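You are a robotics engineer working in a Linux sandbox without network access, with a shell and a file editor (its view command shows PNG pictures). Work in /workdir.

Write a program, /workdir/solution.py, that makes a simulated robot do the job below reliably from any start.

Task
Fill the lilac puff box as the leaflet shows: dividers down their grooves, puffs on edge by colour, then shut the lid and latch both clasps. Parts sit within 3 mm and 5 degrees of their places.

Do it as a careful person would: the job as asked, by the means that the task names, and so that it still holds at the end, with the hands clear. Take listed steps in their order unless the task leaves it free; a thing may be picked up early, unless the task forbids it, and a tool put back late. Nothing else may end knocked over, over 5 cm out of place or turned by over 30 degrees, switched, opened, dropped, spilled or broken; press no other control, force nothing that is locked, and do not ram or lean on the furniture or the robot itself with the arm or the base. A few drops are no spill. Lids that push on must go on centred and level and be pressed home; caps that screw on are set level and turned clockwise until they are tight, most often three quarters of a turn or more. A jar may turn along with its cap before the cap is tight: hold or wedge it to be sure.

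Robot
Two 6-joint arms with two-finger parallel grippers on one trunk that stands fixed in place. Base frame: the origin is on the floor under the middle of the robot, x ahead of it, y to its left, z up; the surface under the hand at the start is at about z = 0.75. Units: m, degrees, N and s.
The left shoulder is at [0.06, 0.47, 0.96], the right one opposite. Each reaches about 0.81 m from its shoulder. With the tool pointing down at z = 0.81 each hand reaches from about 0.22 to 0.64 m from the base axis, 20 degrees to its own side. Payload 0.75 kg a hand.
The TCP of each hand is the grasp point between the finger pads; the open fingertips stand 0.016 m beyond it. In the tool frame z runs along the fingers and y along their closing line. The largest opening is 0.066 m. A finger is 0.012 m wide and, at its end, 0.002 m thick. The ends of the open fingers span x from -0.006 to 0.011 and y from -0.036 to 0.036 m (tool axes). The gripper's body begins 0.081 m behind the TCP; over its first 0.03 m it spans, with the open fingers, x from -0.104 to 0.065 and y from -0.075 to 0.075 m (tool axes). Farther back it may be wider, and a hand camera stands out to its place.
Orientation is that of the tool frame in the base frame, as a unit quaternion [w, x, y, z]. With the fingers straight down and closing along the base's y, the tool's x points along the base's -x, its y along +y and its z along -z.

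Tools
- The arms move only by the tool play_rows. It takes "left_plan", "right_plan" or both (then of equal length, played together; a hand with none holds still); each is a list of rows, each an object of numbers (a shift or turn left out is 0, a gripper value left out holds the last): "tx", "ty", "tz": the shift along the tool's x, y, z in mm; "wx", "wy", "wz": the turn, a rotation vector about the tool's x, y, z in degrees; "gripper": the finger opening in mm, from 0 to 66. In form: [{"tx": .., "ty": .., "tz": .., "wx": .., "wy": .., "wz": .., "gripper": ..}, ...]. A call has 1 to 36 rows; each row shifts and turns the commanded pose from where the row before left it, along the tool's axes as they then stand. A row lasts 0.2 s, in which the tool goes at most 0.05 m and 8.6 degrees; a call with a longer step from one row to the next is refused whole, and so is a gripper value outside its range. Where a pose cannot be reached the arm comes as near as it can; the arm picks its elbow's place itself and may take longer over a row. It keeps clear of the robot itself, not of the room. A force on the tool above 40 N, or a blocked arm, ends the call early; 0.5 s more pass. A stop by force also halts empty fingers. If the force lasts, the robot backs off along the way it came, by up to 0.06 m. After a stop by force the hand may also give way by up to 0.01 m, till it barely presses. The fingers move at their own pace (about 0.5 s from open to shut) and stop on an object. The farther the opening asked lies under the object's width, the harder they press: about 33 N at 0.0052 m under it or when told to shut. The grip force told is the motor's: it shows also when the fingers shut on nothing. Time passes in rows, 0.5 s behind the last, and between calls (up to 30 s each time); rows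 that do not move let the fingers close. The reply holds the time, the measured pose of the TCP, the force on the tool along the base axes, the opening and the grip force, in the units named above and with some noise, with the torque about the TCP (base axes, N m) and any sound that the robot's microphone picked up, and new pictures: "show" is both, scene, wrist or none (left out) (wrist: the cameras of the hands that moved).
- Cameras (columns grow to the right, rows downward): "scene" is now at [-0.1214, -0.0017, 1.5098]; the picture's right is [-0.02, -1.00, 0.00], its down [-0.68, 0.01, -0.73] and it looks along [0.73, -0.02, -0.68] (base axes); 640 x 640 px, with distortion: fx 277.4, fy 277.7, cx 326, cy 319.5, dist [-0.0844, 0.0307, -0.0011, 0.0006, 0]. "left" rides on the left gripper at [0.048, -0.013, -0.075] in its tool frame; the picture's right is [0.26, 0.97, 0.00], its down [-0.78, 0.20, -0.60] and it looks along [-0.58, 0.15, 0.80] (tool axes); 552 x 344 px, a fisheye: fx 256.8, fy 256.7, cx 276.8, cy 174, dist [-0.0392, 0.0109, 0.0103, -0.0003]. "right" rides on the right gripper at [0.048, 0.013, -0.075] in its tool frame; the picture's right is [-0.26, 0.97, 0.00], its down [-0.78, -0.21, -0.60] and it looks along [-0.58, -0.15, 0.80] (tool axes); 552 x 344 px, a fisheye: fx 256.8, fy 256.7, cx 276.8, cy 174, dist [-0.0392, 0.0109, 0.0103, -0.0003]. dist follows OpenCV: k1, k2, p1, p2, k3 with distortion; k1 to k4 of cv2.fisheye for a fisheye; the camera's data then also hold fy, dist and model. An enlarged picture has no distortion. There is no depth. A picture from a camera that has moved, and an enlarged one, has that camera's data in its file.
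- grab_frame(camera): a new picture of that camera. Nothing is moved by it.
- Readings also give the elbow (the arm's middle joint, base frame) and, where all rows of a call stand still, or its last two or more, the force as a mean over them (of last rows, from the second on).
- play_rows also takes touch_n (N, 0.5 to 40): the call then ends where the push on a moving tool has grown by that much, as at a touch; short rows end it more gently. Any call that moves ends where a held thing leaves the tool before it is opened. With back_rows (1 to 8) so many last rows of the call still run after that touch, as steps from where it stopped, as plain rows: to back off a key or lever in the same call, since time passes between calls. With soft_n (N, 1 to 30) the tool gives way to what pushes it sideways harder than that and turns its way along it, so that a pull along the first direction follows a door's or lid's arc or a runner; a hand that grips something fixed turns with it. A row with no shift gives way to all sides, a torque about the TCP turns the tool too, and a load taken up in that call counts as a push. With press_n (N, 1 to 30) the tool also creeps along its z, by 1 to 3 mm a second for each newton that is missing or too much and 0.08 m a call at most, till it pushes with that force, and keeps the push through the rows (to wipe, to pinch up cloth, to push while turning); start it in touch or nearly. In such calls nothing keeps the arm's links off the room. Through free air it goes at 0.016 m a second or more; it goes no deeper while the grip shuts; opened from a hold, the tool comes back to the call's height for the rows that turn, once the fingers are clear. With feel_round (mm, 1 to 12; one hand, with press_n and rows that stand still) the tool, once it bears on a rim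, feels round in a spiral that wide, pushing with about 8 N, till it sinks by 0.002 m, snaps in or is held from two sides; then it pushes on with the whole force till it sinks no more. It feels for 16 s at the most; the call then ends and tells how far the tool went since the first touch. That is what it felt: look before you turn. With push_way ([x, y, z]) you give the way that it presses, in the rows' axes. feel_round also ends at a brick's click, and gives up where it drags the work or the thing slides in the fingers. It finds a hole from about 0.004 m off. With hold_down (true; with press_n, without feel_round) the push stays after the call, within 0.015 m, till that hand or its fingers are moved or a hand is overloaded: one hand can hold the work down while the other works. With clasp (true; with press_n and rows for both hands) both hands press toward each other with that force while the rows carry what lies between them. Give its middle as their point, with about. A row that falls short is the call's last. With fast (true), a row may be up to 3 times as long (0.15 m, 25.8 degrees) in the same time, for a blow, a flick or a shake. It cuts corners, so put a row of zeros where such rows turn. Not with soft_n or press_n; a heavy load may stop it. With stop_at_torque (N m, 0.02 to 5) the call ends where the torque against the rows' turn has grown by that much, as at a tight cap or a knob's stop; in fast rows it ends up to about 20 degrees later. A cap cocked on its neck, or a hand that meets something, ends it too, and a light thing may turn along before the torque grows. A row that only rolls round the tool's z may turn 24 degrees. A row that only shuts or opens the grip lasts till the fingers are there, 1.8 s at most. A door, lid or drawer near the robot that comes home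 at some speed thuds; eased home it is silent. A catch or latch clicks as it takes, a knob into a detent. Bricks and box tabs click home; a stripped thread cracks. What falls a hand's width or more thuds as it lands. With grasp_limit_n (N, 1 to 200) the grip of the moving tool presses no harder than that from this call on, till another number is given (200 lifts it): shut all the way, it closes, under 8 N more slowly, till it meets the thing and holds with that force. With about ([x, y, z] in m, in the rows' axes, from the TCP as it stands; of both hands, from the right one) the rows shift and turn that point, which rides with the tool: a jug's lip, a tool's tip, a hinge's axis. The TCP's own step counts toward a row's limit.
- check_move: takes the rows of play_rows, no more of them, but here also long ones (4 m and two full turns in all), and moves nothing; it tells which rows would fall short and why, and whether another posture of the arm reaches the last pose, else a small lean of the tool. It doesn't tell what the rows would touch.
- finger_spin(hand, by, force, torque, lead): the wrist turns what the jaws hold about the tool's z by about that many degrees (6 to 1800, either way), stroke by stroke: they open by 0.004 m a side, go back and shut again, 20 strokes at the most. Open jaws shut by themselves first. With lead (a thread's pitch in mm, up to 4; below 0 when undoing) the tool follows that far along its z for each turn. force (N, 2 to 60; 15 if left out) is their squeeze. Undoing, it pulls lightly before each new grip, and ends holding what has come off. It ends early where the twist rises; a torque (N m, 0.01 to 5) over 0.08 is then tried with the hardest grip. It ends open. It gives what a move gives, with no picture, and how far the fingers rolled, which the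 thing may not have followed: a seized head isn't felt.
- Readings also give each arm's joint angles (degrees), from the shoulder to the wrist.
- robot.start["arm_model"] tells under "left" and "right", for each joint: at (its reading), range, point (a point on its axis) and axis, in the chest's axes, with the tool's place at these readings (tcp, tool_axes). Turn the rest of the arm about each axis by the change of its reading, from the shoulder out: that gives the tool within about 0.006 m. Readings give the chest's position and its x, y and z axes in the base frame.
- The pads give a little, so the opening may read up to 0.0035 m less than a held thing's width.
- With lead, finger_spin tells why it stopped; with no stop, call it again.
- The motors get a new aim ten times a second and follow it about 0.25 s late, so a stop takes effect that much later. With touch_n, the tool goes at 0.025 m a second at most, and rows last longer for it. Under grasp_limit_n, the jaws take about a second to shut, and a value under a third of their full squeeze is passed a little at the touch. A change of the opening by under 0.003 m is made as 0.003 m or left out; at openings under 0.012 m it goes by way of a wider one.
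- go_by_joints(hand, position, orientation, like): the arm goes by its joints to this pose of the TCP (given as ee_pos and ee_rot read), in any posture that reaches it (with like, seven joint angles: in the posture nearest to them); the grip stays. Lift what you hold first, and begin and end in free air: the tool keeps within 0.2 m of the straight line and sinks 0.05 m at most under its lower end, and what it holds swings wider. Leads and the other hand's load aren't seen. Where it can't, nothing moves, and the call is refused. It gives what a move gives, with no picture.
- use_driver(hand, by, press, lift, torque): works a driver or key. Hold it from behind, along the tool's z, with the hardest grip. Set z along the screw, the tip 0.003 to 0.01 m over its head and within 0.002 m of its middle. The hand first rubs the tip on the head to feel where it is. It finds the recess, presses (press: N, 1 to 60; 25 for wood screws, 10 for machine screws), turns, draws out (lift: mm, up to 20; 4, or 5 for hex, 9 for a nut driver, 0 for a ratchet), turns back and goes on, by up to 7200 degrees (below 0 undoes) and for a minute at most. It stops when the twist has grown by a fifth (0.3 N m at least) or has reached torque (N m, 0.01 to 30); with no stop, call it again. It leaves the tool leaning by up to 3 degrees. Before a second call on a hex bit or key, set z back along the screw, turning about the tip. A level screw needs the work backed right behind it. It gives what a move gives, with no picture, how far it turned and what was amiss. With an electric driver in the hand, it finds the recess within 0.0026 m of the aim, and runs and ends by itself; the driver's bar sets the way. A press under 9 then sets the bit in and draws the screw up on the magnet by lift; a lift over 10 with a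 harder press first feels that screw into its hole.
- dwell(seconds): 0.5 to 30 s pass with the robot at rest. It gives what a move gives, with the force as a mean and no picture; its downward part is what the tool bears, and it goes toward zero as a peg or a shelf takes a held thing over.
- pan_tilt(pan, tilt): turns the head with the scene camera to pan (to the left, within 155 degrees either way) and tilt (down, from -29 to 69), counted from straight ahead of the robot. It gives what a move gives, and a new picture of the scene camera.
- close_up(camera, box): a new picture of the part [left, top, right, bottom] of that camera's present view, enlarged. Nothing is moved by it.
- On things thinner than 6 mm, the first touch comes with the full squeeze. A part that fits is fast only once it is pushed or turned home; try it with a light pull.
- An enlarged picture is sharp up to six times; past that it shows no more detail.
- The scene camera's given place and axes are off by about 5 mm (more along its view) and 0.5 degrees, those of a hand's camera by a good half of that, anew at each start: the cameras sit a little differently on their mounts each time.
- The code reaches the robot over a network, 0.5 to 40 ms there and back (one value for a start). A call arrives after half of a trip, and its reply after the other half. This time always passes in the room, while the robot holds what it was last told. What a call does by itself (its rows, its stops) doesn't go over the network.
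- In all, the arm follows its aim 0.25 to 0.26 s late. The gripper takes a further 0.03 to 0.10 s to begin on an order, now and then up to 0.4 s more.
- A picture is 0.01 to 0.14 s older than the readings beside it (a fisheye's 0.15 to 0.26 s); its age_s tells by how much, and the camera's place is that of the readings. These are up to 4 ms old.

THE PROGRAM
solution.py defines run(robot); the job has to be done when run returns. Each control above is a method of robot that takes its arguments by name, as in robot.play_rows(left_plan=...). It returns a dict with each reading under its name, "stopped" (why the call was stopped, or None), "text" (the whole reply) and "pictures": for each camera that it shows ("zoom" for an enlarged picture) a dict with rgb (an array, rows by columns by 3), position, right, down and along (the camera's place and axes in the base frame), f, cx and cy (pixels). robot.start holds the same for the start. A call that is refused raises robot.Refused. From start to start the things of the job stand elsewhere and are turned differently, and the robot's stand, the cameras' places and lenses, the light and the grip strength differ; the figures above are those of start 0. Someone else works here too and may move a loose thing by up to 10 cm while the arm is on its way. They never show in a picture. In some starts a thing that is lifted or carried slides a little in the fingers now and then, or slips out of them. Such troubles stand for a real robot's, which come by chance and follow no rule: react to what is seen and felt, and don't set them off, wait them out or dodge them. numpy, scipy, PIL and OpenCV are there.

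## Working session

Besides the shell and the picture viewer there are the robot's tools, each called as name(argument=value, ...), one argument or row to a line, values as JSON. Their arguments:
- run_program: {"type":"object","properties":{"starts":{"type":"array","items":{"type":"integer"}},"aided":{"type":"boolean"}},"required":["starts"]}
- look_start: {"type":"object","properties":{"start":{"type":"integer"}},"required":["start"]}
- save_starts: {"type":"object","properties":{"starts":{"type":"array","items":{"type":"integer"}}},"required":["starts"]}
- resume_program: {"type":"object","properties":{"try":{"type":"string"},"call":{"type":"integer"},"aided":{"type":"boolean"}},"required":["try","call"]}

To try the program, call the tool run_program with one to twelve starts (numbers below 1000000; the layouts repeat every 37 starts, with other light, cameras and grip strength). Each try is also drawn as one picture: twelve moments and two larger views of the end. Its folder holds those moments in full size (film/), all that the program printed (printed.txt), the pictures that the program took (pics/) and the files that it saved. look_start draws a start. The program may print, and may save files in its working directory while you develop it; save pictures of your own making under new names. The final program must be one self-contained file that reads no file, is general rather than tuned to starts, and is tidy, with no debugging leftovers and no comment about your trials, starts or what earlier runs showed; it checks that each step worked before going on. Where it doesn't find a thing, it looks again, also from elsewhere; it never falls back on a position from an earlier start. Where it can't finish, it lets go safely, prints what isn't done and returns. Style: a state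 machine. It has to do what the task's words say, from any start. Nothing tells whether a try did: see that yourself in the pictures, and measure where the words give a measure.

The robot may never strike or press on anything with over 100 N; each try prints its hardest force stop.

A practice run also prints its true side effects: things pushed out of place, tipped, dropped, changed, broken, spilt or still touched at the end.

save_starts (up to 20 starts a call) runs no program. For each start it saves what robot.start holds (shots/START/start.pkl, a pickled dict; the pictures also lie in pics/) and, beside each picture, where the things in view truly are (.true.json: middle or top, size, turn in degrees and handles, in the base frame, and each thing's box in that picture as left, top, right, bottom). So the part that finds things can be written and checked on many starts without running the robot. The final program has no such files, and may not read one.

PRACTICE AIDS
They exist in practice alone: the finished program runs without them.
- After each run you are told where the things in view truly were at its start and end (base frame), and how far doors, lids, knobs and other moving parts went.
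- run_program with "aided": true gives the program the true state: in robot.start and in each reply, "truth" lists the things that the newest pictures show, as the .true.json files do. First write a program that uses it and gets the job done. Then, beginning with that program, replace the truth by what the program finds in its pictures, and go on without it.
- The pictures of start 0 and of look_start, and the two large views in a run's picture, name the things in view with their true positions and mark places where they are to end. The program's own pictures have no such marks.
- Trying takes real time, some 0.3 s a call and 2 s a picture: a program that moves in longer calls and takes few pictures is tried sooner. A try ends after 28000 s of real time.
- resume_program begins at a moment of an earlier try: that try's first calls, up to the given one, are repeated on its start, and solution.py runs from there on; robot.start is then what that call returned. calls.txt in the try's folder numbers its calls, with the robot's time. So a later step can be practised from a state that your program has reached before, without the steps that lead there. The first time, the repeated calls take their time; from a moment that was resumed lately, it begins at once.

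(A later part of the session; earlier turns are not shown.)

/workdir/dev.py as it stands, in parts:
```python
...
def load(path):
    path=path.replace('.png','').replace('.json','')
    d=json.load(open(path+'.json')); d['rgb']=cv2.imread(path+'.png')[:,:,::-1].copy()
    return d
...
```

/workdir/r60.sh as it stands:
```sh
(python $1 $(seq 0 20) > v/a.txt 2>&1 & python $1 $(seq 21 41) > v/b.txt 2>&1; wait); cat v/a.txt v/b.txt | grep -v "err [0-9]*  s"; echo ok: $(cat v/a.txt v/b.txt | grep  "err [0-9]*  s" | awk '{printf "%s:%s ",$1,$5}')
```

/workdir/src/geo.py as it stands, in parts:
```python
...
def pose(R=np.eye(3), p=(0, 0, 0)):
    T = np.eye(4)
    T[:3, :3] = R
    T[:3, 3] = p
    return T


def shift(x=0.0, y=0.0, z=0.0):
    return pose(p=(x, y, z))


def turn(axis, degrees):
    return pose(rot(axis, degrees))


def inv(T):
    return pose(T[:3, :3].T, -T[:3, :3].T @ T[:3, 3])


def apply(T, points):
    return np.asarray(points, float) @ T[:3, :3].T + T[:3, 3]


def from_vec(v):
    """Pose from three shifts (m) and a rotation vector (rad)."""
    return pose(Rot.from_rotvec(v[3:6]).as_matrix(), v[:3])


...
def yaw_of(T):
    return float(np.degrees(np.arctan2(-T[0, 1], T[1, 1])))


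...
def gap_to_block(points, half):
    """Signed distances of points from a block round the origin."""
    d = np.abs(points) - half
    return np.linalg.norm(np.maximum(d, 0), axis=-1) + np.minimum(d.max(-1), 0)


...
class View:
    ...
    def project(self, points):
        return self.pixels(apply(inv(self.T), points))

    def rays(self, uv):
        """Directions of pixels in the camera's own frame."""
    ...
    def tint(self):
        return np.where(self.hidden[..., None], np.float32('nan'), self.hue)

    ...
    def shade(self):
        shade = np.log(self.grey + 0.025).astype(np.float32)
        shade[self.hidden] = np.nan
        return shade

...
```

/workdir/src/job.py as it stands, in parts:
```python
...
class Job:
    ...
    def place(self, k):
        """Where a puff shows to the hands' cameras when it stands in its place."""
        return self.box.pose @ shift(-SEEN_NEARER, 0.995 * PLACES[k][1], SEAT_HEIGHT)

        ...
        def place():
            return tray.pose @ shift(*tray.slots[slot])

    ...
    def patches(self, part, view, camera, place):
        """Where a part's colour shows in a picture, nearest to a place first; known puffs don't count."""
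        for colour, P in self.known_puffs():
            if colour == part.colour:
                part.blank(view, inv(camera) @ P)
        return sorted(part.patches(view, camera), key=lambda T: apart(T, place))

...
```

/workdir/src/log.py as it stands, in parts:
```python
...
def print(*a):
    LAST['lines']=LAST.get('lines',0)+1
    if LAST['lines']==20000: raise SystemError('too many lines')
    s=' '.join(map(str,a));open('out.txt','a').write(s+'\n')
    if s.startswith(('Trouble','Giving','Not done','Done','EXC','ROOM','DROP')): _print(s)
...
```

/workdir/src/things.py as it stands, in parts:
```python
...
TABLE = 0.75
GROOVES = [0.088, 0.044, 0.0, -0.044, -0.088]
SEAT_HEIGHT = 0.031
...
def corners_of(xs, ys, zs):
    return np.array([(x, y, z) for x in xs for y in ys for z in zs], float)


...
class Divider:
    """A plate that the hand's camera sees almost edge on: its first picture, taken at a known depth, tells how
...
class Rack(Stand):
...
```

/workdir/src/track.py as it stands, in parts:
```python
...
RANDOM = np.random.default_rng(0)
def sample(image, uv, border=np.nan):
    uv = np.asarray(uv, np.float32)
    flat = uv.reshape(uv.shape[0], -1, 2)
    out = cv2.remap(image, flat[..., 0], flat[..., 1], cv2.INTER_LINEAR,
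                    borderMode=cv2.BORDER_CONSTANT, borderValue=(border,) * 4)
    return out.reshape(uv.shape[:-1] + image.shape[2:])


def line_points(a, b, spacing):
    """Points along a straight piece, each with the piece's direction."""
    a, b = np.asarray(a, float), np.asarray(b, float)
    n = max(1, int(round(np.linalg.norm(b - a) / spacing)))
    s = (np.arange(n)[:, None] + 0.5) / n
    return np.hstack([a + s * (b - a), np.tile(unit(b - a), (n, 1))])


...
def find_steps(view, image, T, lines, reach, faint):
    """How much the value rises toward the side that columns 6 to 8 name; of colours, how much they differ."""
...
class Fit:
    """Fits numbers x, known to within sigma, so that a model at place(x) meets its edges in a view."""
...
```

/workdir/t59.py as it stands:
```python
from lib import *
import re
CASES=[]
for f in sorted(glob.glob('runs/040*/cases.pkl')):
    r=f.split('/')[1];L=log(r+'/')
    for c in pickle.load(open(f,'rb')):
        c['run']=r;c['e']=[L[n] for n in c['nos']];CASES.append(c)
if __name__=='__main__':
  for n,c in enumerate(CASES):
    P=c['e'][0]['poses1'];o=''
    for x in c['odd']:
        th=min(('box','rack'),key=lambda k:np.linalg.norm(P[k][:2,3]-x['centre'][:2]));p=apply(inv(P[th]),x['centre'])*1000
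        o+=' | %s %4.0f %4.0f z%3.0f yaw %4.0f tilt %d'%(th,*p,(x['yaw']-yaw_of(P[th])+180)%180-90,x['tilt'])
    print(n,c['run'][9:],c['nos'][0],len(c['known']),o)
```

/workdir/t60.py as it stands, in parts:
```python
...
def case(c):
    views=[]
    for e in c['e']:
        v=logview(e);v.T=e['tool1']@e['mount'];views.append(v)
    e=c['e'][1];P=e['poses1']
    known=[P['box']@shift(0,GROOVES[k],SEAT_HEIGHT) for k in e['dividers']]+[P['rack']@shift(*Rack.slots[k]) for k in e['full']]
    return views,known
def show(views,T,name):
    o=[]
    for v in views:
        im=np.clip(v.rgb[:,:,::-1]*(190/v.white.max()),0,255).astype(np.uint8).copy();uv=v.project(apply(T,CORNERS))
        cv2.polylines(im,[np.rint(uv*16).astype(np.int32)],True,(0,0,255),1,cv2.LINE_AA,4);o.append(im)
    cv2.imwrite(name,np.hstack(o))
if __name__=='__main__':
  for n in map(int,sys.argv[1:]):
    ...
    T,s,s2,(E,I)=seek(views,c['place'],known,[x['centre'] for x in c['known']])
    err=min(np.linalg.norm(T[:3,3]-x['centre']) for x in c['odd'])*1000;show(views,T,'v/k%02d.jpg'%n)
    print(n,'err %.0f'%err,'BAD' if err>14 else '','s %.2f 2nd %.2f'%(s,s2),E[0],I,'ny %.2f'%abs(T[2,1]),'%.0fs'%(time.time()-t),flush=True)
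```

View /workdir/v/m.jpg

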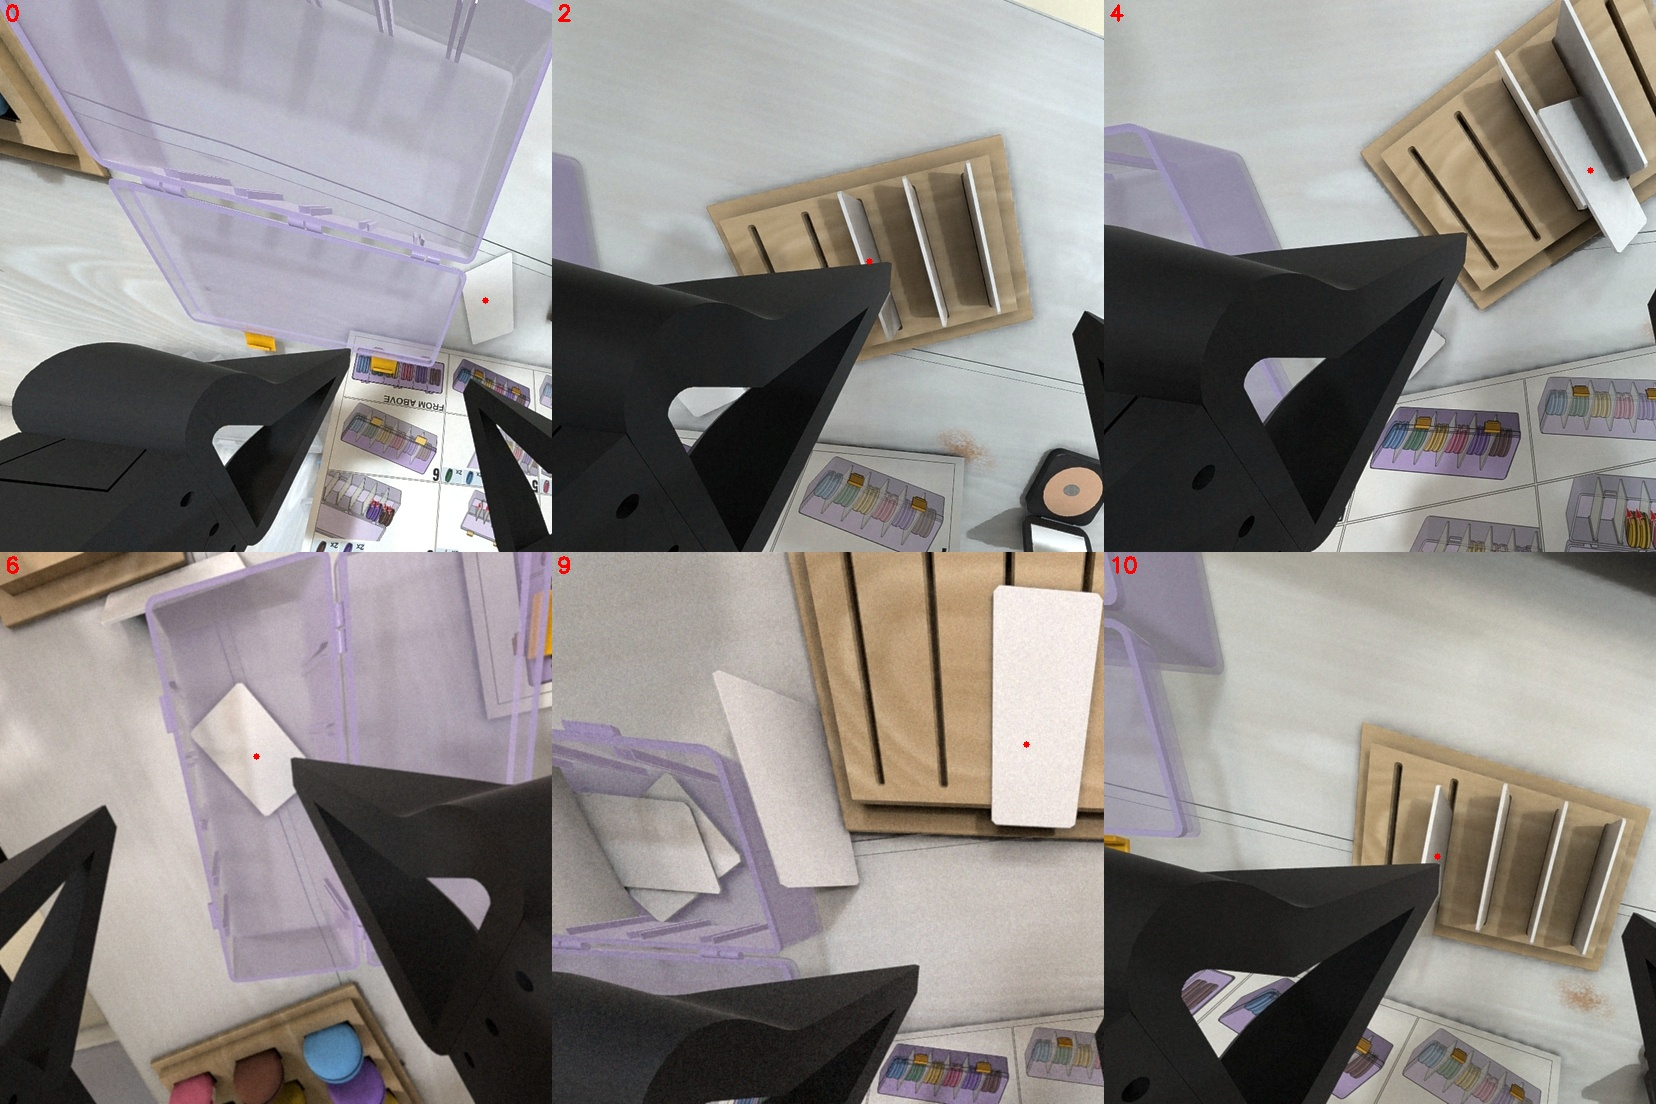

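```bash
cd /workdir && cat > t61.py <<'E'
from t59 import *
import time
from t60 import case,show
HALF=Divider.half
CORNERS=np.array([(-1,0,-1),(1,0,-1),(1,0,1),(-1,0,1)])*HALF
FAINT=float(os.environ.get('FAINT',0.012));KT=float(os.environ.get('KT',2));BASE=float(os.environ.get('BASE',0.3));EXT=float(os.environ.get('EXT',0.5));KI=float(os.environ.get('KI',1.0))
def maps(v,known,sig):
    if not hasattr(v,'g'):
        off=np.linalg.norm(v.tint,axis=2)
        w=cv2.GaussianBlur(v.shade-KT*off,(0,0),0.8)
        g=np.dstack(np.gradient(w)[::-1]);n=np.linalg.norm(g,axis=2,keepdims=True)
        g=g/np.hypot(n,FAINT)
        v.g=np.dstack([g,0*n+BASE,1-np.exp(-(off/0.15)**2)*(v.grey>0.45)]).astype(np.float32)
        for P in known:
            cv2.polylines(v.g,[np.rint(v.project(apply(P,CORNERS))).astype(np.int32)],True,(0,0,BASE,0.5),9)
        v.g[np.isnan(v.g).any(2)]=(0,0,0.08,0.3)
    g=cv2.GaussianBlur(v.g,(0,0),sig);g[...,:2]*=max(1,sig/1.5);g[...,:2]/=np.maximum(np.linalg.norm(g[...,:2],axis=2,keepdims=True),1)
    return g
S=np.array([-0.15,0.1,0.3,0.5,0.7,0.9,1.15],np.float32)
W=np.array([(a*b,(1-a)*b,(1-a)*(1-b),a*(1-b)) for a in(0.15,0.5,0.85) for b in(0.25,0.75)],np.float32)
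def score(views,M,R,p,parts=False,sig=1):
    pts=np.concatenate([CORNERS@R.transpose(0,2,1),HALF[1]*R[:,None,:,1],0*R[:,None,0]],1)+p[:,None];E=[];I=0
    for v,m in zip(views,M):
        uv=v.project(pts).astype(np.float32);c=uv[:,:4];d=np.roll(c,-1,1)-c;L=np.linalg.norm(d,axis=2)+1e-6
        n=d[...,::-1]*np.float32([-1,1])/L[...,None];n*=np.sign(d[:,0,0]*d[:,1,1]-d[:,0,1]*d[:,1,0]+1e-9)[:,None,None]
        out=np.maximum(np.abs(np.sum(n*(uv[:,4:5]-uv[:,5:]),2,keepdims=True)),0.5*sig)
        s=sample(m,(c-out*n)[:,:,None]+S[:,None]*d[:,:,None],0.0);e=s[...,0]*n[...,:1]+s[...,1]*n[...,1:]
        e=np.maximum(e,-0.3*e)
        E.append((( e[...,1:-1]-s[...,1:-1,2]).mean(2)-EXT*0.5*(e[...,0]+e[...,-1])*0.4)*np.sqrt(L/100))
        I=I+sample(m,W@c,0.3)[...,3].mean(1)
    E=np.array(E);I=I/len(views)
    if parts: return E[:,0],I
    return E.mean((0,2))*1.5-KI*0.5*I
def draw_(place,slots,n):
    kind=RANDOM.random((4,n))
    lean=np.where(kind[0]<0.5,90+8*RANDOM.normal(size=n),RANDOM.uniform(-90,90,n))
    pitch=np.where(kind[1]<0.6,4*RANDOM.normal(size=n),RANDOM.uniform(-90,90,n))
    yaw=np.where(kind[2]<np.abs(lean)/110+0.1,RANDOM.uniform(-180,180,n),yaw_of(place)+12*RANDOM.normal(size=n))
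    R=Rot.from_euler('ZXY',np.column_stack([yaw,lean,pitch]),degrees=True).as_matrix()
    z=TABLE+np.abs(R[:,2])@HALF+RANDOM.choice([0.0,0.004,0.008,0.02,0.05],n)
    return R,np.column_stack([place[:2,3]+RANDOM.normal(size=(n,2))*RANDOM.choice([0.02,0.06],(n,1)),z])
def seek(views,place,known,slots,avoid=(),rounds=20):
    def sc(M,R,p,sig):
        s=score(views,M,R,p,sig=sig)
        for a in avoid: s=s-(np.linalg.norm(p-a,axis=1)<0.02)
        return s-(p[:,2]-np.abs(R[:,2])@HALF<TABLE-0.005)
    M=[maps(v,known,5) for v in views];A=[]
    for _ in range(rounds):
        R,p=draw_(place,slots,30000);k=np.argsort(-sc(M,R,p,5))[:50];A.append((R[k],p[k]))
    R,p=(np.concatenate(a) for a in zip(*A))
    for sig,keep,reps in((5,1000,2),(3,300,3),(2,150,3),(1,50,4)):
        if sig==2:
            X=np.array([P@shift(z=0.046*abs(np.sin(np.radians(a))))@turn('y',a) for P in slots for a in(0,-12,12)]);R,p=np.concatenate([X[:,:3,:3],R[:keep-len(X)]]),np.concatenate([X[:,:3,3],p[:keep-len(X)]])
        M=[maps(v,known,sig) for v in views];R,p=R[:keep],p[:keep];n=30000//keep
        for _ in range(reps):
            st=RANDOM.normal(size=(keep,n,6))*RANDOM.random((keep,n,1))*sig;st[:,0]=0;st=st.reshape(-1,6)
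            R=Rot.from_rotvec(st[:,3:]*0.03).as_matrix()@np.repeat(R,n,0);p=np.repeat(p,n,0)+0.001*st[:,:3]
            s=sc(M,R,p,sig).reshape(keep,n);k=(s.argmax(1)+n*np.arange(keep))[np.argsort(-s.max(1))];R,p=R[k],p[k]
    s=sc(M,R,p,1);k=s.argmax();far=np.linalg.norm(p-p[k],axis=1)>0.012
    return pose(R[k],p[k]),s[k],(s[far].max() if far.any() else 0),score(views,M,R[k:k+1],p[k:k+1],True)
def slots_of(c):
    e=c['e'][1];P=e['poses1']
    return [P['box']@shift(0,GROOVES[k],SEAT_HEIGHT) for k in range(5) if k not in e['dividers']]+[P['rack']@shift(*Rack.slots[k]) for k in range(5) if k not in e['full']]
if __name__=='__main__':
  for n in map(int,sys.argv[1:]):
    c=CASES[n];views,known=case(c);t=time.time()
    T,s,s2,(E,I)=seek(views,c['place'],known,slots_of(c),[x['centre'] for x in c['known']])
    err=min(np.linalg.norm(T[:3,3]-x['centre']) for x in c['odd'])*1000;show(views,T,'v/k%02d.jpg'%n)
    print(n,'err %.0f'%err,'BAD' if err>14 else '','s %.2f 2nd %.2f'%(s,s2),E.ravel(),I,'ny %.2f'%abs(T[2,1]),'%.0fs'%(time.time()-t),flush=True)
E
sed -i '1a import os,sys' t61.py; nproc; time bash r60.sh t61.py
```

```text
2
0 err 91 BAD s 0.27 2nd 0.25 [-0.14  0.    0.61  0.19  0.2  -0.16  0.68  0.07] [0.01] ny 0.22 6s
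1 err 79 BAD s 0.34 2nd 0.30 [ 0.42  0.09  0.65 -0.05  0.32  0.06  0.57 -0.18] [0.02] ny 0.86 5s
2 err 60 BAD s 0.34 2nd 0.30 [ 0.55  0.37 -0.11 -0.06  0.74  0.23 -0.1   0.26] [0.03] ny 0.27 5s
3 err 191 BAD s 0.36 2nd 0.00 [-0.06  0.31  0.49  0.42 -0.02  0.31  0.12  0.38] [0.01] ny 0.98 6s
4 err 15 BAD s 0.33 2nd 0.31 [ 0.25 -0.12  0.85 -0.    0.53  0.    0.35  0.13] [0.08] ny 0.49 5s
5 err 81 BAD s 0.28 2nd 0.26 [ 0.48  0.32 -0.16 -0.09  0.6   0.41 -0.09  0.08] [0.02] ny 0.71 6s
7 err 18 BAD s 0.44 2nd 0.37 [ 0.7   0.04  0.48  0.4  -0.11  0.46  0.57 -0.09] [0.04] ny 0.93 6s
10 err 71 BAD s 0.29 2nd 0.27 [ 0.55  0.17 -0.14  0.26  0.59  0.48 -0.12 -0.05] [0.07] ny 0.27 6s
11 err 99 BAD s 0.38 2nd 0.38 [ 0.59 -0.03  0.5  -0.18  0.76  0.2   0.41 -0.05] [0.06] ny 0.41 6s
12 err 38 BAD s 0.35 2nd 0.35 [ 0.64  0.38  0.51  0.1  -0.11 -0.11  0.64 -0.13] [0.02] ny 0.81 5s
13 err 71 BAD s 0.33 2nd 0.32 [ 0.24 -0.07  0.53 -0.01  0.45  0.19  0.35  0.12] [0.02] ny 0.72 5s
19 err 90 BAD s 0.32 2nd 0.31 [ 0.58  0.08  0.05 -0.09  0.59  0.05  0.25  0.32] [0.05] ny 0.95 5s
22 err 25 BAD s 0.30 2nd 0.25 [ 0.72  0.2   0.53  0.02 -0.02  0.12  0.55 -0.1 ] [0.16] ny 0.04 5s
24 err 23 BAD s 0.48 2nd 0.25 [ 0.66  0.17  0.47  0.01  0.64 -0.04  0.47  0.22] [0.02] ny 0.56 5s
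25 err 78 BAD s 0.37 2nd 0.35 [ 0.58  0.55 -0.14 -0.08  0.75  0.28 -0.11  0.25] [0.04] ny 0.26 6s
27 err 144 BAD s 0.44 2nd 0.42 [ 1.09 -0.11  0.58  0.    0.87 -0.09  0.2  -0.01] [0.06] ny 1.00 7s
29 err 83 BAD s 0.27 2nd 0.26 [ 0.55 -0.17  0.36  0.1   0.69 -0.15  0.13  0.16] [0.08] ny 0.22 7s
30 err 110 BAD s 0.22 2nd 0.19 [ 0.49 -0.06  0.33 -0.17  0.44 -0.    0.48 -0.06] [0.09] ny 0.94 5s
31 err 109 BAD s 0.24 2nd 0.22 [ 0.41 -0.07  0.29  0.12  0.34 -0.07  0.24  0.04] [0.01] ny 1.00 5s
32 err 110 BAD s 0.48 2nd 0.43 [ 0.39  0.11  0.74  0.31  0.45  0.    0.63 -0.02] [0.01] ny 0.69 5s
34 err 80 BAD s 0.43 2nd 0.42 [ 0.96 -0.05  0.51 -0.08  0.82  0.01  0.03  0.12] [0.02] ny 0.85 5s
35 err 88 BAD s 0.40 2nd 0.39 [ 0.57 -0.1   0.07  0.26  0.7   0.03  0.73  0.17] [0.11] ny 0.06 5s
36 err 83 BAD s 0.37 2nd 0.35 [ 0.37  0.    0.67  0.32  0.4   0.07  0.38 -0.12] [0.05] ny 0.78 5s
37 err 88 BAD s 0.29 2nd 0.28 [ 0.44 -0.11  0.61 -0.05  0.3   0.1   0.45 -0.07] [0.05] ny 0.58 5s
38 err 105 BAD s 0.29 2nd 0.29 [-0.09  0.27  0.39  0.3  -0.09  0.38  0.05  0.41] [0.02] ny 0.82 5s
39 err 120 BAD s 0.27 2nd 0.27 [ 0.74 -0.09  0.15 -0.11  0.66 -0.01  0.42 -0.24] [0.03] ny 0.94 5s
ok: 6:0.52 8:0.51 9:0.68 14:0.57 15:0.71 16:0.30 17:0.72 18:0.67 20:0.53 21:0.38 23:0.94 26:0.35 28:0.51 33:0.66 40:0.90 41:0.78
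real	1m55.653s
user	3m12.539s
sys	0m8.937s
```

```bash
cd /workdir && cat > t62.py <<'E'
from t60 import *
o=[]
for n in map(int,sys.argv[1:]):
    c=CASES[n];views,known=case(c);im=cv2.imread('v/k%02d.jpg'%n)
    for i,v in enumerate(views):
        u=v.project(np.array(c['odd'][0]['centre']));cv2.circle(im,(int(u[0])+552*i,int(u[1])),4,(255,0,0),-1)
    cv2.putText(im,str(n),(5,25),0,0.9,(0,0,255),2);o.append(cv2.resize(im,None,fx=0.75,fy=0.75,interpolation=cv2.INTER_AREA))
cv2.imwrite('v/m.jpg',np.vstack([np.hstack(o[k:k+2]) for k in range(0,len(o),2)]))
E
python t62.py 11 12 32 34 38 25
```

```text
(no output)
```

View /workdir/v/m.jpg

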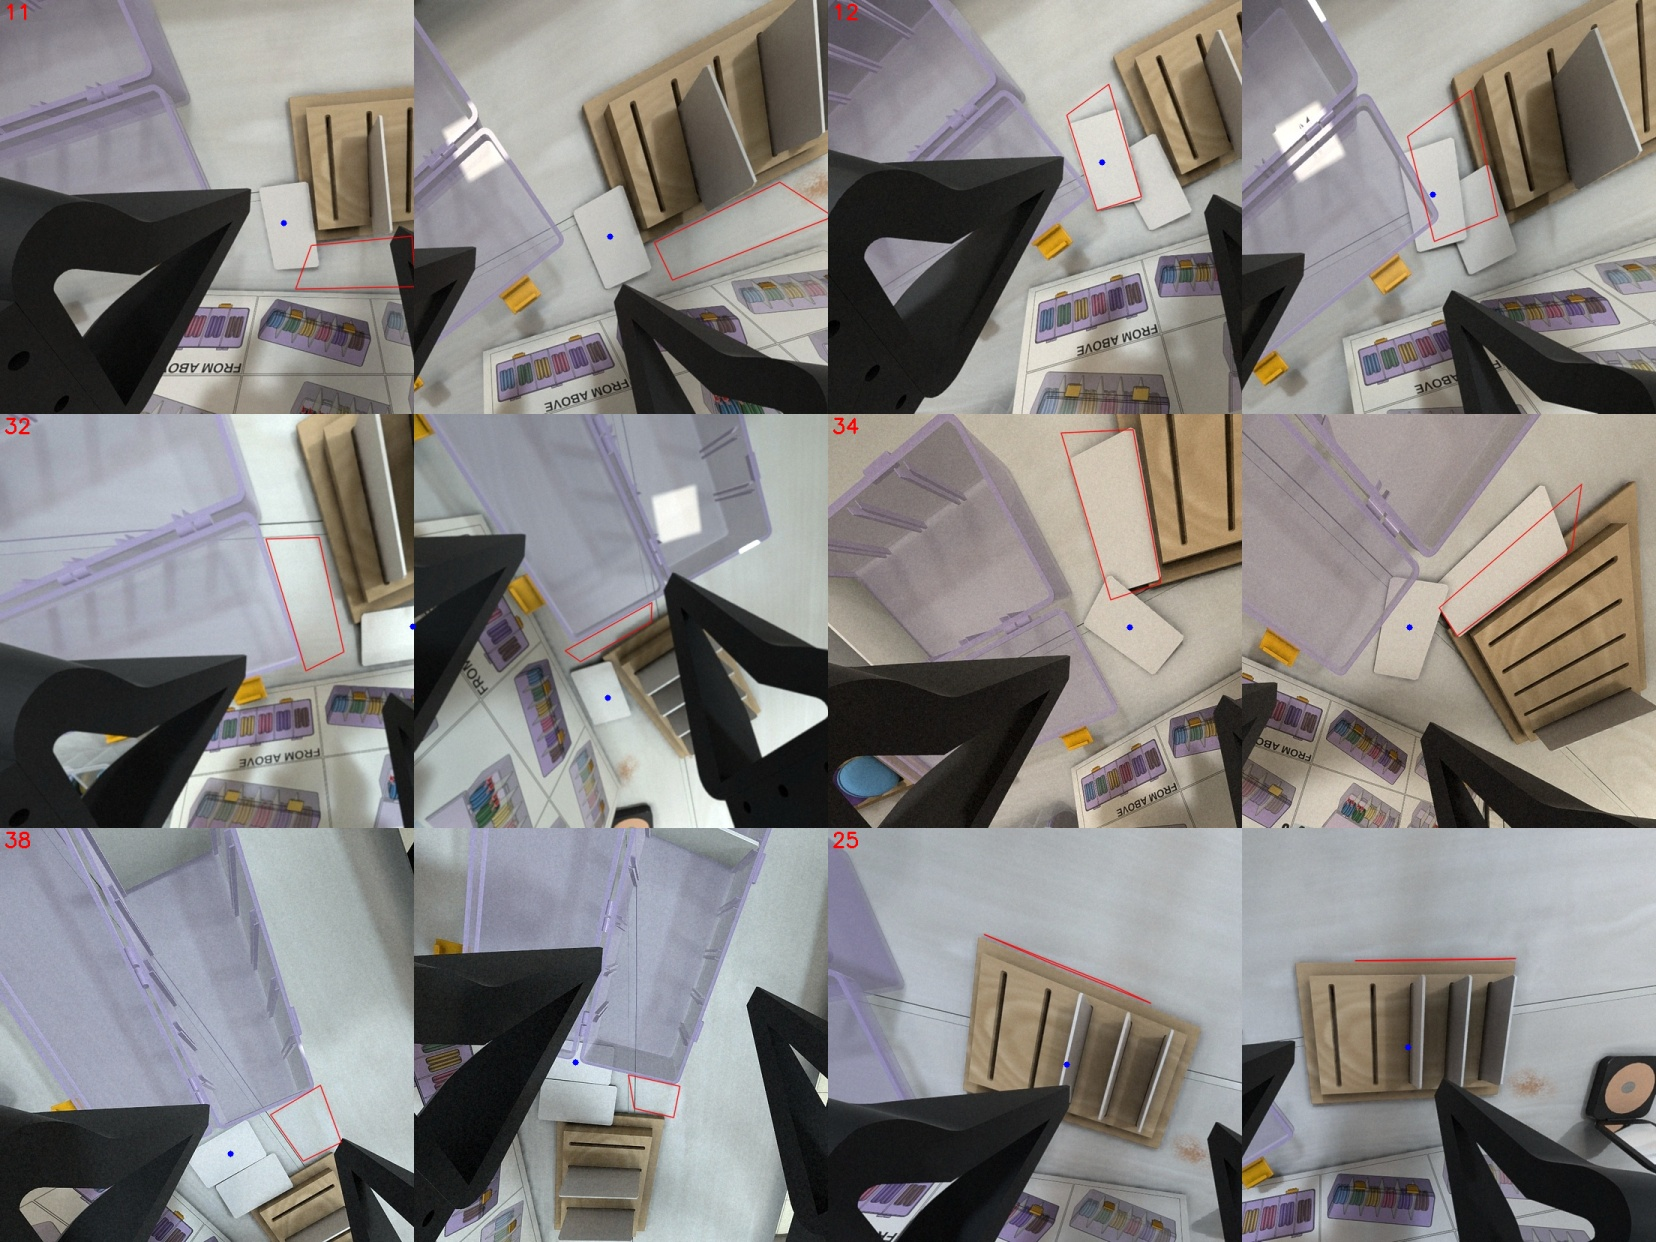

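```bash
cd /workdir && cat > t63.py <<'E'
import t61
from t61 import *
d0=t61.draw_
def run(n):
    c=CASES[n];views,known=case(c);C=np.array(c['odd'][-1]['centre'])
    def d(place,slots,n):
        R,p=d0(place,slots,n);return R,C+RANDOM.normal(size=(n,3))*[0.006,0.006,0.002]
    t61.draw_=d
    class A:
        pass
    s0=t61.score
    def sc(views,M,R,p,parts=False,sig=1):
        r=s0(views,M,R,p,parts,sig)
        return r if parts else r-(np.linalg.norm(p-C,axis=1)>0.014)
    t61.score=sc
    T,s,s2,(E,I)=seek(views,c['place'],known,slots_of(c),[],rounds=20);t61.score=s0
    show(views,T,'v/k%02d.jpg'%n);np.save('v/true%02d.npy'%n,T)
    print(n,'err ','s %.2f'%s,E.ravel(),I,'ny %.2f'%abs(T[2,1]),(T[:3,3]-C)*1000,flush=True)
for n in map(int,sys.argv[1:]): run(n)
E
(python t63.py 0 1 2 3 4 5 7 10 11 12 13 19 22 > v/a.txt 2>&1 & python t63.py 24 25 27 29 30 31 32 34 35 36 37 38 39 > v/b.txt 2>&1; wait); cat v/a.txt v/b.txt
```

```text
0 err  s 0.30 [ 0.48 -0.04  0.41  0.28  0.43 -0.11  0.18  0.06] [0.03] ny 0.96 [3.21 6.51 5.87]
1 err  s 0.37 [ 0.58  0.3   0.58  0.38  0.09  0.09  0.14 -0.01] [0.06] ny 0.00 [-3.46  3.24 -3.62]
2 err  s 0.32 [ 0.15 -0.02  0.44  0.14  0.62  0.03  0.86  0.25] [0.28] ny 0.25 [ 3.25 11.95  5.13]
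3 err  s 0.28 [ 0.67  0.06  0.86  0.4  -0.04  0.09 -0.1   0.04] [0.19] ny 0.31 [ 2.82 12.08  6.47]
4 err  s 0.43 [ 0.31 -0.    0.84  0.13  0.67  0.01  0.33  0.03] [0.01] ny 0.50 [ 3.82 -2.68  0.65]
5 err  s 0.36 [ 0.37  0.25  0.57  0.29  0.38  0.1   0.37 -0.06] [0.13] ny 0.52 [-3.62 10.53 -3.07]
7 err  s 0.70 [0.67 0.54 0.63 0.4  0.03 0.51 0.67 0.38] [0.03] ny 1.00 [-0.87 10.02 -5.29]
10 err  s 0.25 [ 0.24 -0.05  0.44  0.05  0.63 -0.05  0.83  0.21] [0.37] ny 0.23 [6.01 5.27 5.97]
11 err  s 0.64 [-0.1   0.41  0.68  0.44  0.61  0.45  0.61  0.36] [0.01] ny 0.99 [ 6.79  2.88 -3.64]
12 err  s 0.70 [0.59 0.3  0.54 0.46 0.67 0.33 0.53 0.42] [0.04] ny 1.00 [ 2.54  2.98 -6.85]
13 err  s 0.22 [ 0.49  0.35 -0.14 -0.15  0.54  0.29  0.01  0.  ] [0.08] ny 0.93 [1.12 3.89 6.66]
19 err  s 0.34 [ 0.73  0.18  0.85  0.08  0.24  0.21 -0.27  0.13] [0.13] ny 0.11 [-7.33  4.87 10.72]
22 err  s 0.44 [ 0.76  0.22  0.57  0.19  0.01 -0.06  0.7   0.05] [0.03] ny 0.01 [ 0.71  2.26 -0.15]
24 err  s 0.81 [0.62 0.52 0.68 0.49 0.62 0.46 0.52 0.49] [0.02] ny 1.00 [-1.71  6.78 -5.12]
25 err  s 0.29 [ 0.57 -0.06  0.67  0.07  0.54  0.11  0.82  0.19] [0.52] ny 0.16 [-7.3  10.64  2.88]
27 err  s 0.59 [0.31 0.   0.56 0.42 0.74 0.34 0.86 0.21] [0.11] ny 0.74 [-10.68   4.03   0.33]
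29 err  s 0.21 [ 0.72  0.03  0.41  0.1  -0.14  0.05  0.8   0.17] [0.38] ny 0.12 [ 2.84 -0.29  5.14]
30 err  s 0.25 [ 0.53  0.16  0.45  0.29 -0.13  0.02  0.8   0.01] [0.31] ny 0.05 [ 5.43 -5.94  5.67]
31 err  s 0.22 [ 0.35  0.12  0.29  0.26 -0.1   0.06  0.85  0.03] [0.26] ny 0.04 [ 8.37 -5.74  6.61]
32 err  s 0.48 [0.42 0.   0.37 0.41 0.54 0.39 0.43 0.17] [0.06] ny 0.99 [ 7.02 -5.35 -2.65]
34 err  s 0.39 [-0.17  0.46  0.53  0.41  0.49  0.25  0.29  0.08] [0.09] ny 0.98 [6.17 2.34 0.93]
35 err  s 0.21 [ 0.17  0.11  0.35 -0.06  0.6   0.13  0.92  0.12] [0.45] ny 0.15 [7.82 1.49 5.45]
36 err  s 0.62 [ 0.7   0.36  0.71 -0.19  0.54  0.23  0.56  0.46] [0.02] ny 0.91 [ 8.59  0.01 -4.76]
37 err  s 0.32 [ 0.56  0.05  0.26  0.07  0.55 -0.    0.79  0.25] [0.32] ny 0.22 [13.1   0.88  4.79]
38 err  s 0.21 [ 0.4   0.14  0.16 -0.09  0.38 -0.06  0.23  0.36] [0.16] ny 0.99 [ 2.79 -3.75  4.48]
39 err  s 0.34 [ 0.2  -0.09  0.66  0.08  0.69  0.15  0.8   0.17] [0.32] ny 0.24 [ 0.28  2.34 -0.91]
```

```bash
cd /workdir && cat > t64.py <<'E'
from t61 import *
np.set_printoptions(precision=3)
for n in (0,7,11,12,24,27,32,34,36,38,4,5,22):
    c=CASES[n];views,known=case(c);T=np.load('v/true%02d.npy'%n);o=''
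    for v in views:
        m=np.zeros((552,552),np.uint8);cv2.fillConvexPoly(m,np.rint(v.project(apply(T,CORNERS*0.75))).astype(np.int32),1);m=(m>0)&~v.hidden
        M=np.zeros((552,552),np.uint8);cv2.fillConvexPoly(M,np.rint(v.project(apply(T,CORNERS*2.2))).astype(np.int32),1);cv2.fillConvexPoly(M,np.rint(v.project(apply(T,CORNERS*1.3))).astype(np.int32),0);M=(M>0)&(np.linalg.norm(v.tint,axis=2)<0.06)
        if m.sum()>50 and M.sum()>50: o+=' | in %s %.2f out %s %.2f noise %.3f'%(np.median(v.tint[m],0),np.median(v.shade[m]),np.median(v.tint[M],0),np.median(v.shade[M]),v.tint[m].std(0).mean())
    print(n,o)
E
python t64.py
```

```text
0  | in [ 0.014 -0.006] 0.06 out [-0.006  0.01 ] 0.16 noise 0.007 | in [0.016 0.001] 0.03 out [0.003 0.008] 0.04 noise 0.030
7  | in [0.008 0.008] 0.20 out [0.007 0.036] 0.19 noise 0.011 | in [-0.001  0.022] 0.14 out [0.002 0.021] 0.11 noise 0.013
11  | in [ 0.02  -0.001] 0.12 out [ 0.006 -0.002] 0.04 noise 0.005 | in [0.01  0.002] 0.05 out [ 0.006 -0.002] 0.02 noise 0.006
12  | in [ 0.02  -0.004] 0.19 out [ 0.011 -0.005] 0.09 noise 0.005 | in [0.02  0.011] 0.11 out [0.005 0.004] 0.02 noise 0.036
24  | in [0.006 0.011] 0.19 out [0.    0.008] 0.05 noise 0.012 | in [0.005 0.013] 0.23 out [-0.001  0.011] 0.11 noise 0.011
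27  | in [ 0.032 -0.02 ] 0.02 out [ 0.029 -0.029] -0.20 noise 0.009 | in [ 0.016 -0.02 ] 0.04 out [0.002 0.003] -0.06 noise 0.008
32  | in [-0.002  0.011] 0.26 out [0.021 0.004] 0.01 noise 0.005 | in [-0.     0.013] 0.14 out [ 0.008 -0.001] -0.10 noise 0.004
34  | in [0.002 0.023] 0.13 out [0.    0.017] 0.05 noise 0.007 | in [0.002 0.024] 0.11 out [0.005 0.015] 0.02 noise 0.020
36  | in [0.008 0.016] 0.10 out [-0.003  0.009] 0.04 noise 0.008 | in [0.001 0.019] 0.10 out [-0.008  0.018] 0.00 noise 0.009
38  | in [0.001 0.022] 0.22 out [-0.006  0.021] 0.13 noise 0.007 | in [0.007 0.036] 0.14 out [-0.003  0.019] 0.10 noise 0.042
4  | in [-0.006  0.014] 0.08 out [0.    0.004] 0.07 noise 0.008 | in [-0.001  0.01 ] -0.09 out [-0.011  0.005] 0.03 noise 0.009
5  | in [0.015 0.013] 0.09 out [0.006 0.006] 0.04 noise 0.008 | in [0.041 0.065] -0.12 out [0.022 0.001] -0.21 noise 0.033
22  | in [0.011 0.004] -0.05 out [ 0.005 -0.012] 0.04 noise 0.006 | in [ 0.027 -0.014] -0.27 out [ 0.004 -0.006] 0.11 noise 0.010
```

```bash
cd /workdir && python -c "import cv2;print(cv2.__version__,hasattr(cv2,'approxPolyN'))"; cat > t65.py <<'E'
from t59 import *
import os,sys,time
from t60 import case,show
from t61 import slots_of
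HALF=Divider.half
CORNERS=corners_of((-1,1),(0,),(-1,1))[[0,2,3,1]]*HALF
def whiteness(v):
    return cv2.GaussianBlur(np.nan_to_num(v.shade-3*np.linalg.norm(v.tint,axis=2),nan=-3),(0,0),1.0)
def outlines(v):
    """Poses of plates that would fill plain pale patches."""
    w=whiteness(v);found=[]
    for level in np.r_[-1.0:-0.2:0.1,-0.2:0.4:0.02]:
        mask=cv2.morphologyEx((w>level).astype(np.uint8),cv2.MORPH_OPEN,np.ones((5,5),np.uint8))
        for c in cv2.findContours(mask,cv2.RETR_LIST,cv2.CHAIN_APPROX_SIMPLE)[0]:
            area=cv2.contourArea(c)
            if not 800<area<60000 or len(cv2.convexHull(c))<4: continue
            quad=cv2.approxPolyN(c.astype(np.float32),4).reshape(-1,2)
            if len(quad)<4 or area<0.8*cv2.contourArea(quad): continue
            for k in(0,1):
                _,rs,ts,es=cv2.solvePnPGeneric(CORNERS[:,[0,2,1]].copy(),v.rays(np.roll(quad,k,0))[:,:2].copy(),np.eye(3),None,flags=cv2.SOLVEPNP_IPPE)
                for r,t,e in zip(rs,ts,es):
                    T=v.T@from_vec(np.r_[t[:,0],r[:,0]])@turn('x',90)
                    low=apply(T,CORNERS)[:,2].min()-TABLE
                    if e[0]*v.f[0]<6 and -0.04<low<0.08: found.append((e[0],T))
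    out=[]
    for e,T in sorted(found,key=lambda f:f[0]):
        if all(np.linalg.norm((T-U)[:3,3])>0.01 or abs(T[:3,1]@U[:3,1])<0.96 or abs(T[:3,0]@U[:3,0])<0.96 for U in out): out.append(T)
    return out
class Loose(Divider):
    def edges(s,view,T,reach):
        eye,(x,y,z)=inv(T)[:3,3],HALF
        lines=[]
        for d in(-1,1):
            lines+=[line_points((0.004-x,f*y,d*z),(x-0.004,f*y,d*z),0.004) for f in ((-1,1) if d*eye[2]>z+0.5*abs(eye[1]) else (np.sign(eye[1])*(-1 if d*eye[2]>z else 1),))]
            f=np.sign(eye[1])*(-1 if d*eye[0]>x else 1)
            lines.append(line_points((d*x,f*y,0.004-z),(d*x,f*y,z-0.004),0.0025))
        lines=np.vstack(lines)
        if s.rack is not None:
            p=apply(inv(s.rack)@view.T@T,lines[:,:3]);lines=lines[gap_to_block(p,Rack.steps[2])>-0.002 if abs((view.T@T)[2,1])<0.3 else slice(None)]
        return find_steps(view,np.dstack([2*view.tint,view.shade]),T,lines,reach,0.03)
INNER=corners_of(np.linspace(-0.8,0.8,7),(0,),np.linspace(-0.3,0.7,4))*HALF
def seek(v,seeds,known,rack):
    part=Loose();part.rack=rack;R=[]
    for n,g in enumerate(seeds):
        sig=np.r_[0.004,0.003,0.004,np.radians([5,5,5])] if n>=len(seeds)-NS[0] else np.r_[0.005,0.005,0.005,np.radians([8,8,8])]
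        f=Fit(v,part.edges,lambda x:inv(v.T)@g@from_vec(x),sig,10);T=g@from_vec(f.x)
        t=sample(np.linalg.norm(v.tint,axis=2).astype(np.float32),v.project(apply(T,INNER))[None])[0];t=t[np.isfinite(t)]
        plain=np.mean(t<0.15) if len(t) else 0
        low=apply(T,CORNERS)[:,2].min()-TABLE
        if low>-0.012 and all(np.linalg.norm(T[:3,3]-k)>0.012 for k in known): R.append((f.share*min(f.count/50,1)*min(plain/0.7,1),f.share,f.count,plain,T))
    return sorted(R,key=lambda r:-r[0])
NS=[0]
if __name__=='__main__':
  for n in map(int,sys.argv[1:]):
    c=CASES[n];views,known=case(c);t=time.time();o='';best=[]
    for v in views:
        S=[P@shift(z=0.046*abs(np.sin(np.radians(a))))@turn('y',a) for P in slots_of(c) for a in(0,-12,12)];NS[0]=len(S);seeds=outlines(v)
        R=seek(v,seeds+S,[P[:3,3] for P in known]+[x['centre'] for x in c['known']],c['e'][1]['poses1']['rack'])
        err=lambda T:min(np.linalg.norm(T[:3,3]-x['centre']) for x in c['odd'])*1000
        good=[r for r in R if err(r[4])<16];bad=[r for r in R if err(r[4])>=16]
        o+=' | %2d seeds true %.2f false %.2f'%(len(seeds),good[0][0] if good else 0,bad[0][0] if bad else 0)+(' (n%3d p%.1f e%2.0f)'%(good[0][2],good[0][3],err(good[0][4])) if good else ' '*16);best+=R[:1]
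    b=max(best,key=lambda r:r[0]);show(views,b[4],'v/k%02d.jpg'%n)
    print('%2d'%n,'OK ' if err(b[4])<16 else 'BAD',o,'%.0fs'%(time.time()-t),flush=True)
E
cat > r65.sh <<'E'
(python $1 $(seq 0 20) > v/a.txt 2>&1 & python $1 $(seq 21 41) > v/b.txt 2>&1; wait); cat v/a.txt v/b.txt; cat v/a.txt v/b.txt | grep -c OK
E
bash r65.sh t65.py
```

```text
4.12.0 True
 0 BAD  | 12 seeds true 0.00 false 0.96                 |  7 seeds true 0.00 false 0.73                 5s
 1 BAD  |  2 seeds true 0.90 false 0.41 (n 88 p1.0 e 5) | 10 seeds true 0.00 false 0.93                 5s
 2 OK   |  7 seeds true 0.98 false 0.23 (n 53 p1.0 e 6) |  4 seeds true 1.00 false 0.81 (n 70 p0.8 e 6) 4s
 3 BAD  |  4 seeds true 0.94 false 0.95 (n 67 p0.9 e 7) | 10 seeds true 0.74 false 0.85 (n 37 p1.0 e 7) 5s
 4 BAD  | 26 seeds true 0.00 false 0.84                 | 20 seeds true 0.00 false 0.73                 7s
 5 BAD  |  7 seeds true 0.00 false 0.96                 |  3 seeds true 0.00 false 0.60                 4s
 6 OK   |  4 seeds true 0.00 false 0.92                 | 10 seeds true 1.00 false 0.88 (n 77 p1.0 e 5) 4s
 7 BAD  |  4 seeds true 0.00 false 0.70                 | 12 seeds true 0.00 false 0.84                 6s
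 8 OK   | 10 seeds true 0.93 false 0.75 (n 71 p1.0 e 1) | 11 seeds true 0.95 false 0.68 (n 93 p1.0 e11) 6s
 9 OK   |  8 seeds true 0.99 false 0.77 (n 75 p1.0 e13) | 22 seeds true 0.44 false 0.96 (n 39 p1.0 e13) 6s
10 OK   |  4 seeds true 0.67 false 0.46 (n 47 p0.8 e 9) |  3 seeds true 0.30 false 0.17 (n 55 p0.3 e 3) 3s
11 OK   | 17 seeds true 1.00 false 0.91 (n 77 p1.0 e 9) |  4 seeds true 1.00 false 0.21 (n 73 p1.0 e 6) 4s
12 OK   | 10 seeds true 1.00 false 0.78 (n 77 p1.0 e 5) | 14 seeds true 0.00 false 0.77                 4s
13 BAD  |  1 seeds true 0.00 false 0.26                 | 29 seeds true 0.00 false 0.90                 6s
14 OK   | 28 seeds true 1.00 false 0.92 (n 73 p1.0 e 5) | 21 seeds true 1.00 false 0.84 (n 73 p1.0 e 5) 6s
15 OK   | 19 seeds true 1.00 false 0.78 (n 77 p1.0 e 5) | 27 seeds true 1.00 false 0.96 (n 77 p1.0 e 5) 7s
16 OK   |  3 seeds true 0.98 false 0.23 (n 63 p1.0 e 5) |  1 seeds true 1.00 false 0.88 (n 70 p0.8 e 6) 3s
17 OK   | 19 seeds true 0.97 false 0.91 (n 75 p1.0 e 3) | 17 seeds true 0.71 false 0.88 (n 67 p1.0 e13) 7s
18 OK   |  7 seeds true 1.00 false 0.71 (n 77 p1.0 e 4) |  5 seeds true 1.00 false 0.60 (n 77 p1.0 e 3) 5s
19 OK   |  3 seeds true 1.00 false 0.46 (n 77 p1.0 e11) |  7 seeds true 0.94 false 0.59 (n 63 p1.0 e 8) 5s
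20 BAD  |  4 seeds true 0.00 false 0.72                 |  5 seeds true 0.00 false 0.37                 4s
21 OK   |  4 seeds true 1.00 false 0.80 (n 69 p1.0 e 5) |  7 seeds true 0.80 false 0.90 (n 71 p0.6 e 7) 5s
22 BAD  |  3 seeds true 0.00 false 1.00                 | 16 seeds true 0.00 false 0.83                 5s
23 OK   | 18 seeds true 1.00 false 0.75 (n 77 p1.0 e 7) | 18 seeds true 1.00 false 0.84 (n 77 p1.0 e 5) 6s
24 OK   |  9 seeds true 1.00 false 0.86 (n 77 p1.0 e 7) | 14 seeds true 1.00 false 0.83 (n 77 p1.0 e 7) 5s
25 OK   |  1 seeds true 0.98 false 0.97 (n 49 p0.9 e11) |  4 seeds true 0.96 false 0.84 (n 72 p0.7 e12) 4s
26 OK   | 19 seeds true 1.00 false 0.84 (n 77 p1.0 e 9) | 21 seeds true 0.00 false 0.94                 10s
27 OK   | 26 seeds true 0.00 false 0.79                 | 18 seeds true 0.82 false 0.79 (n 80 p1.0 e13) 8s
28 OK   |  6 seeds true 1.00 false 0.84 (n 54 p1.0 e 4) | 16 seeds true 0.97 false 0.85 (n 68 p0.8 e 5) 3s
29 BAD  |  8 seeds true 0.94 false 0.98 (n 50 p1.0 e 6) |  6 seeds true 0.85 false 0.84 (n 51 p1.0 e 6) 3s
30 OK   |  1 seeds true 0.96 false 0.86 (n 54 p1.0 e 7) |  0 seeds true 0.75 false 0.93 (n 41 p1.0 e 5) 3s
31 BAD  | 10 seeds true 0.94 false 0.72 (n 49 p0.9 e 6) |  3 seeds true 0.73 false 0.97 (n 55 p1.0 e16) 4s
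32 BAD  |  7 seeds true 0.76 false 0.90 (n 38 p1.0 e15) | 11 seeds true 0.00 false 0.65                 6s
33 OK   |  9 seeds true 1.00 false 0.51 (n 72 p1.0 e 6) |  8 seeds true 1.00 false 0.57 (n 72 p1.0 e 9) 4s
34 OK   | 11 seeds true 1.00 false 0.80 (n 75 p1.0 e 6) | 13 seeds true 0.00 false 0.75                 6s
35 OK   | 19 seeds true 0.89 false 0.78 (n 50 p1.0 e11) |  2 seeds true 0.80 false 0.88 (n 81 p0.7 e14) 4s
36 OK   | 17 seeds true 1.00 false 0.81 (n 77 p1.0 e12) | 28 seeds true 0.99 false 0.80 (n 72 p1.0 e 8) 7s
37 OK   | 10 seeds true 1.00 false 0.85 (n 50 p1.0 e11) |  8 seeds true 0.55 false 0.92 (n 73 p0.4 e 9) 4s
38 OK   |  5 seeds true 0.98 false 0.61 (n 65 p1.0 e 9) |  3 seeds true 0.00 false 0.89                 5s
39 OK   |  4 seeds true 0.98 false 0.52 (n 57 p0.9 e11) |  5 seeds true 0.96 false 0.52 (n 66 p0.8 e 6) 3s
40 OK   |  9 seeds true 1.00 false 0.65 (n 77 p1.0 e 5) | 19 seeds true 1.00 false 0.60 (n 77 p1.0 e 4) 5s
41 OK   |  8 seeds true 1.00 false 0.69 (n 77 p1.0 e 2) | 40 seeds true 1.00 false 0.76 (n 77 p1.0 e 4) 7s
30
```

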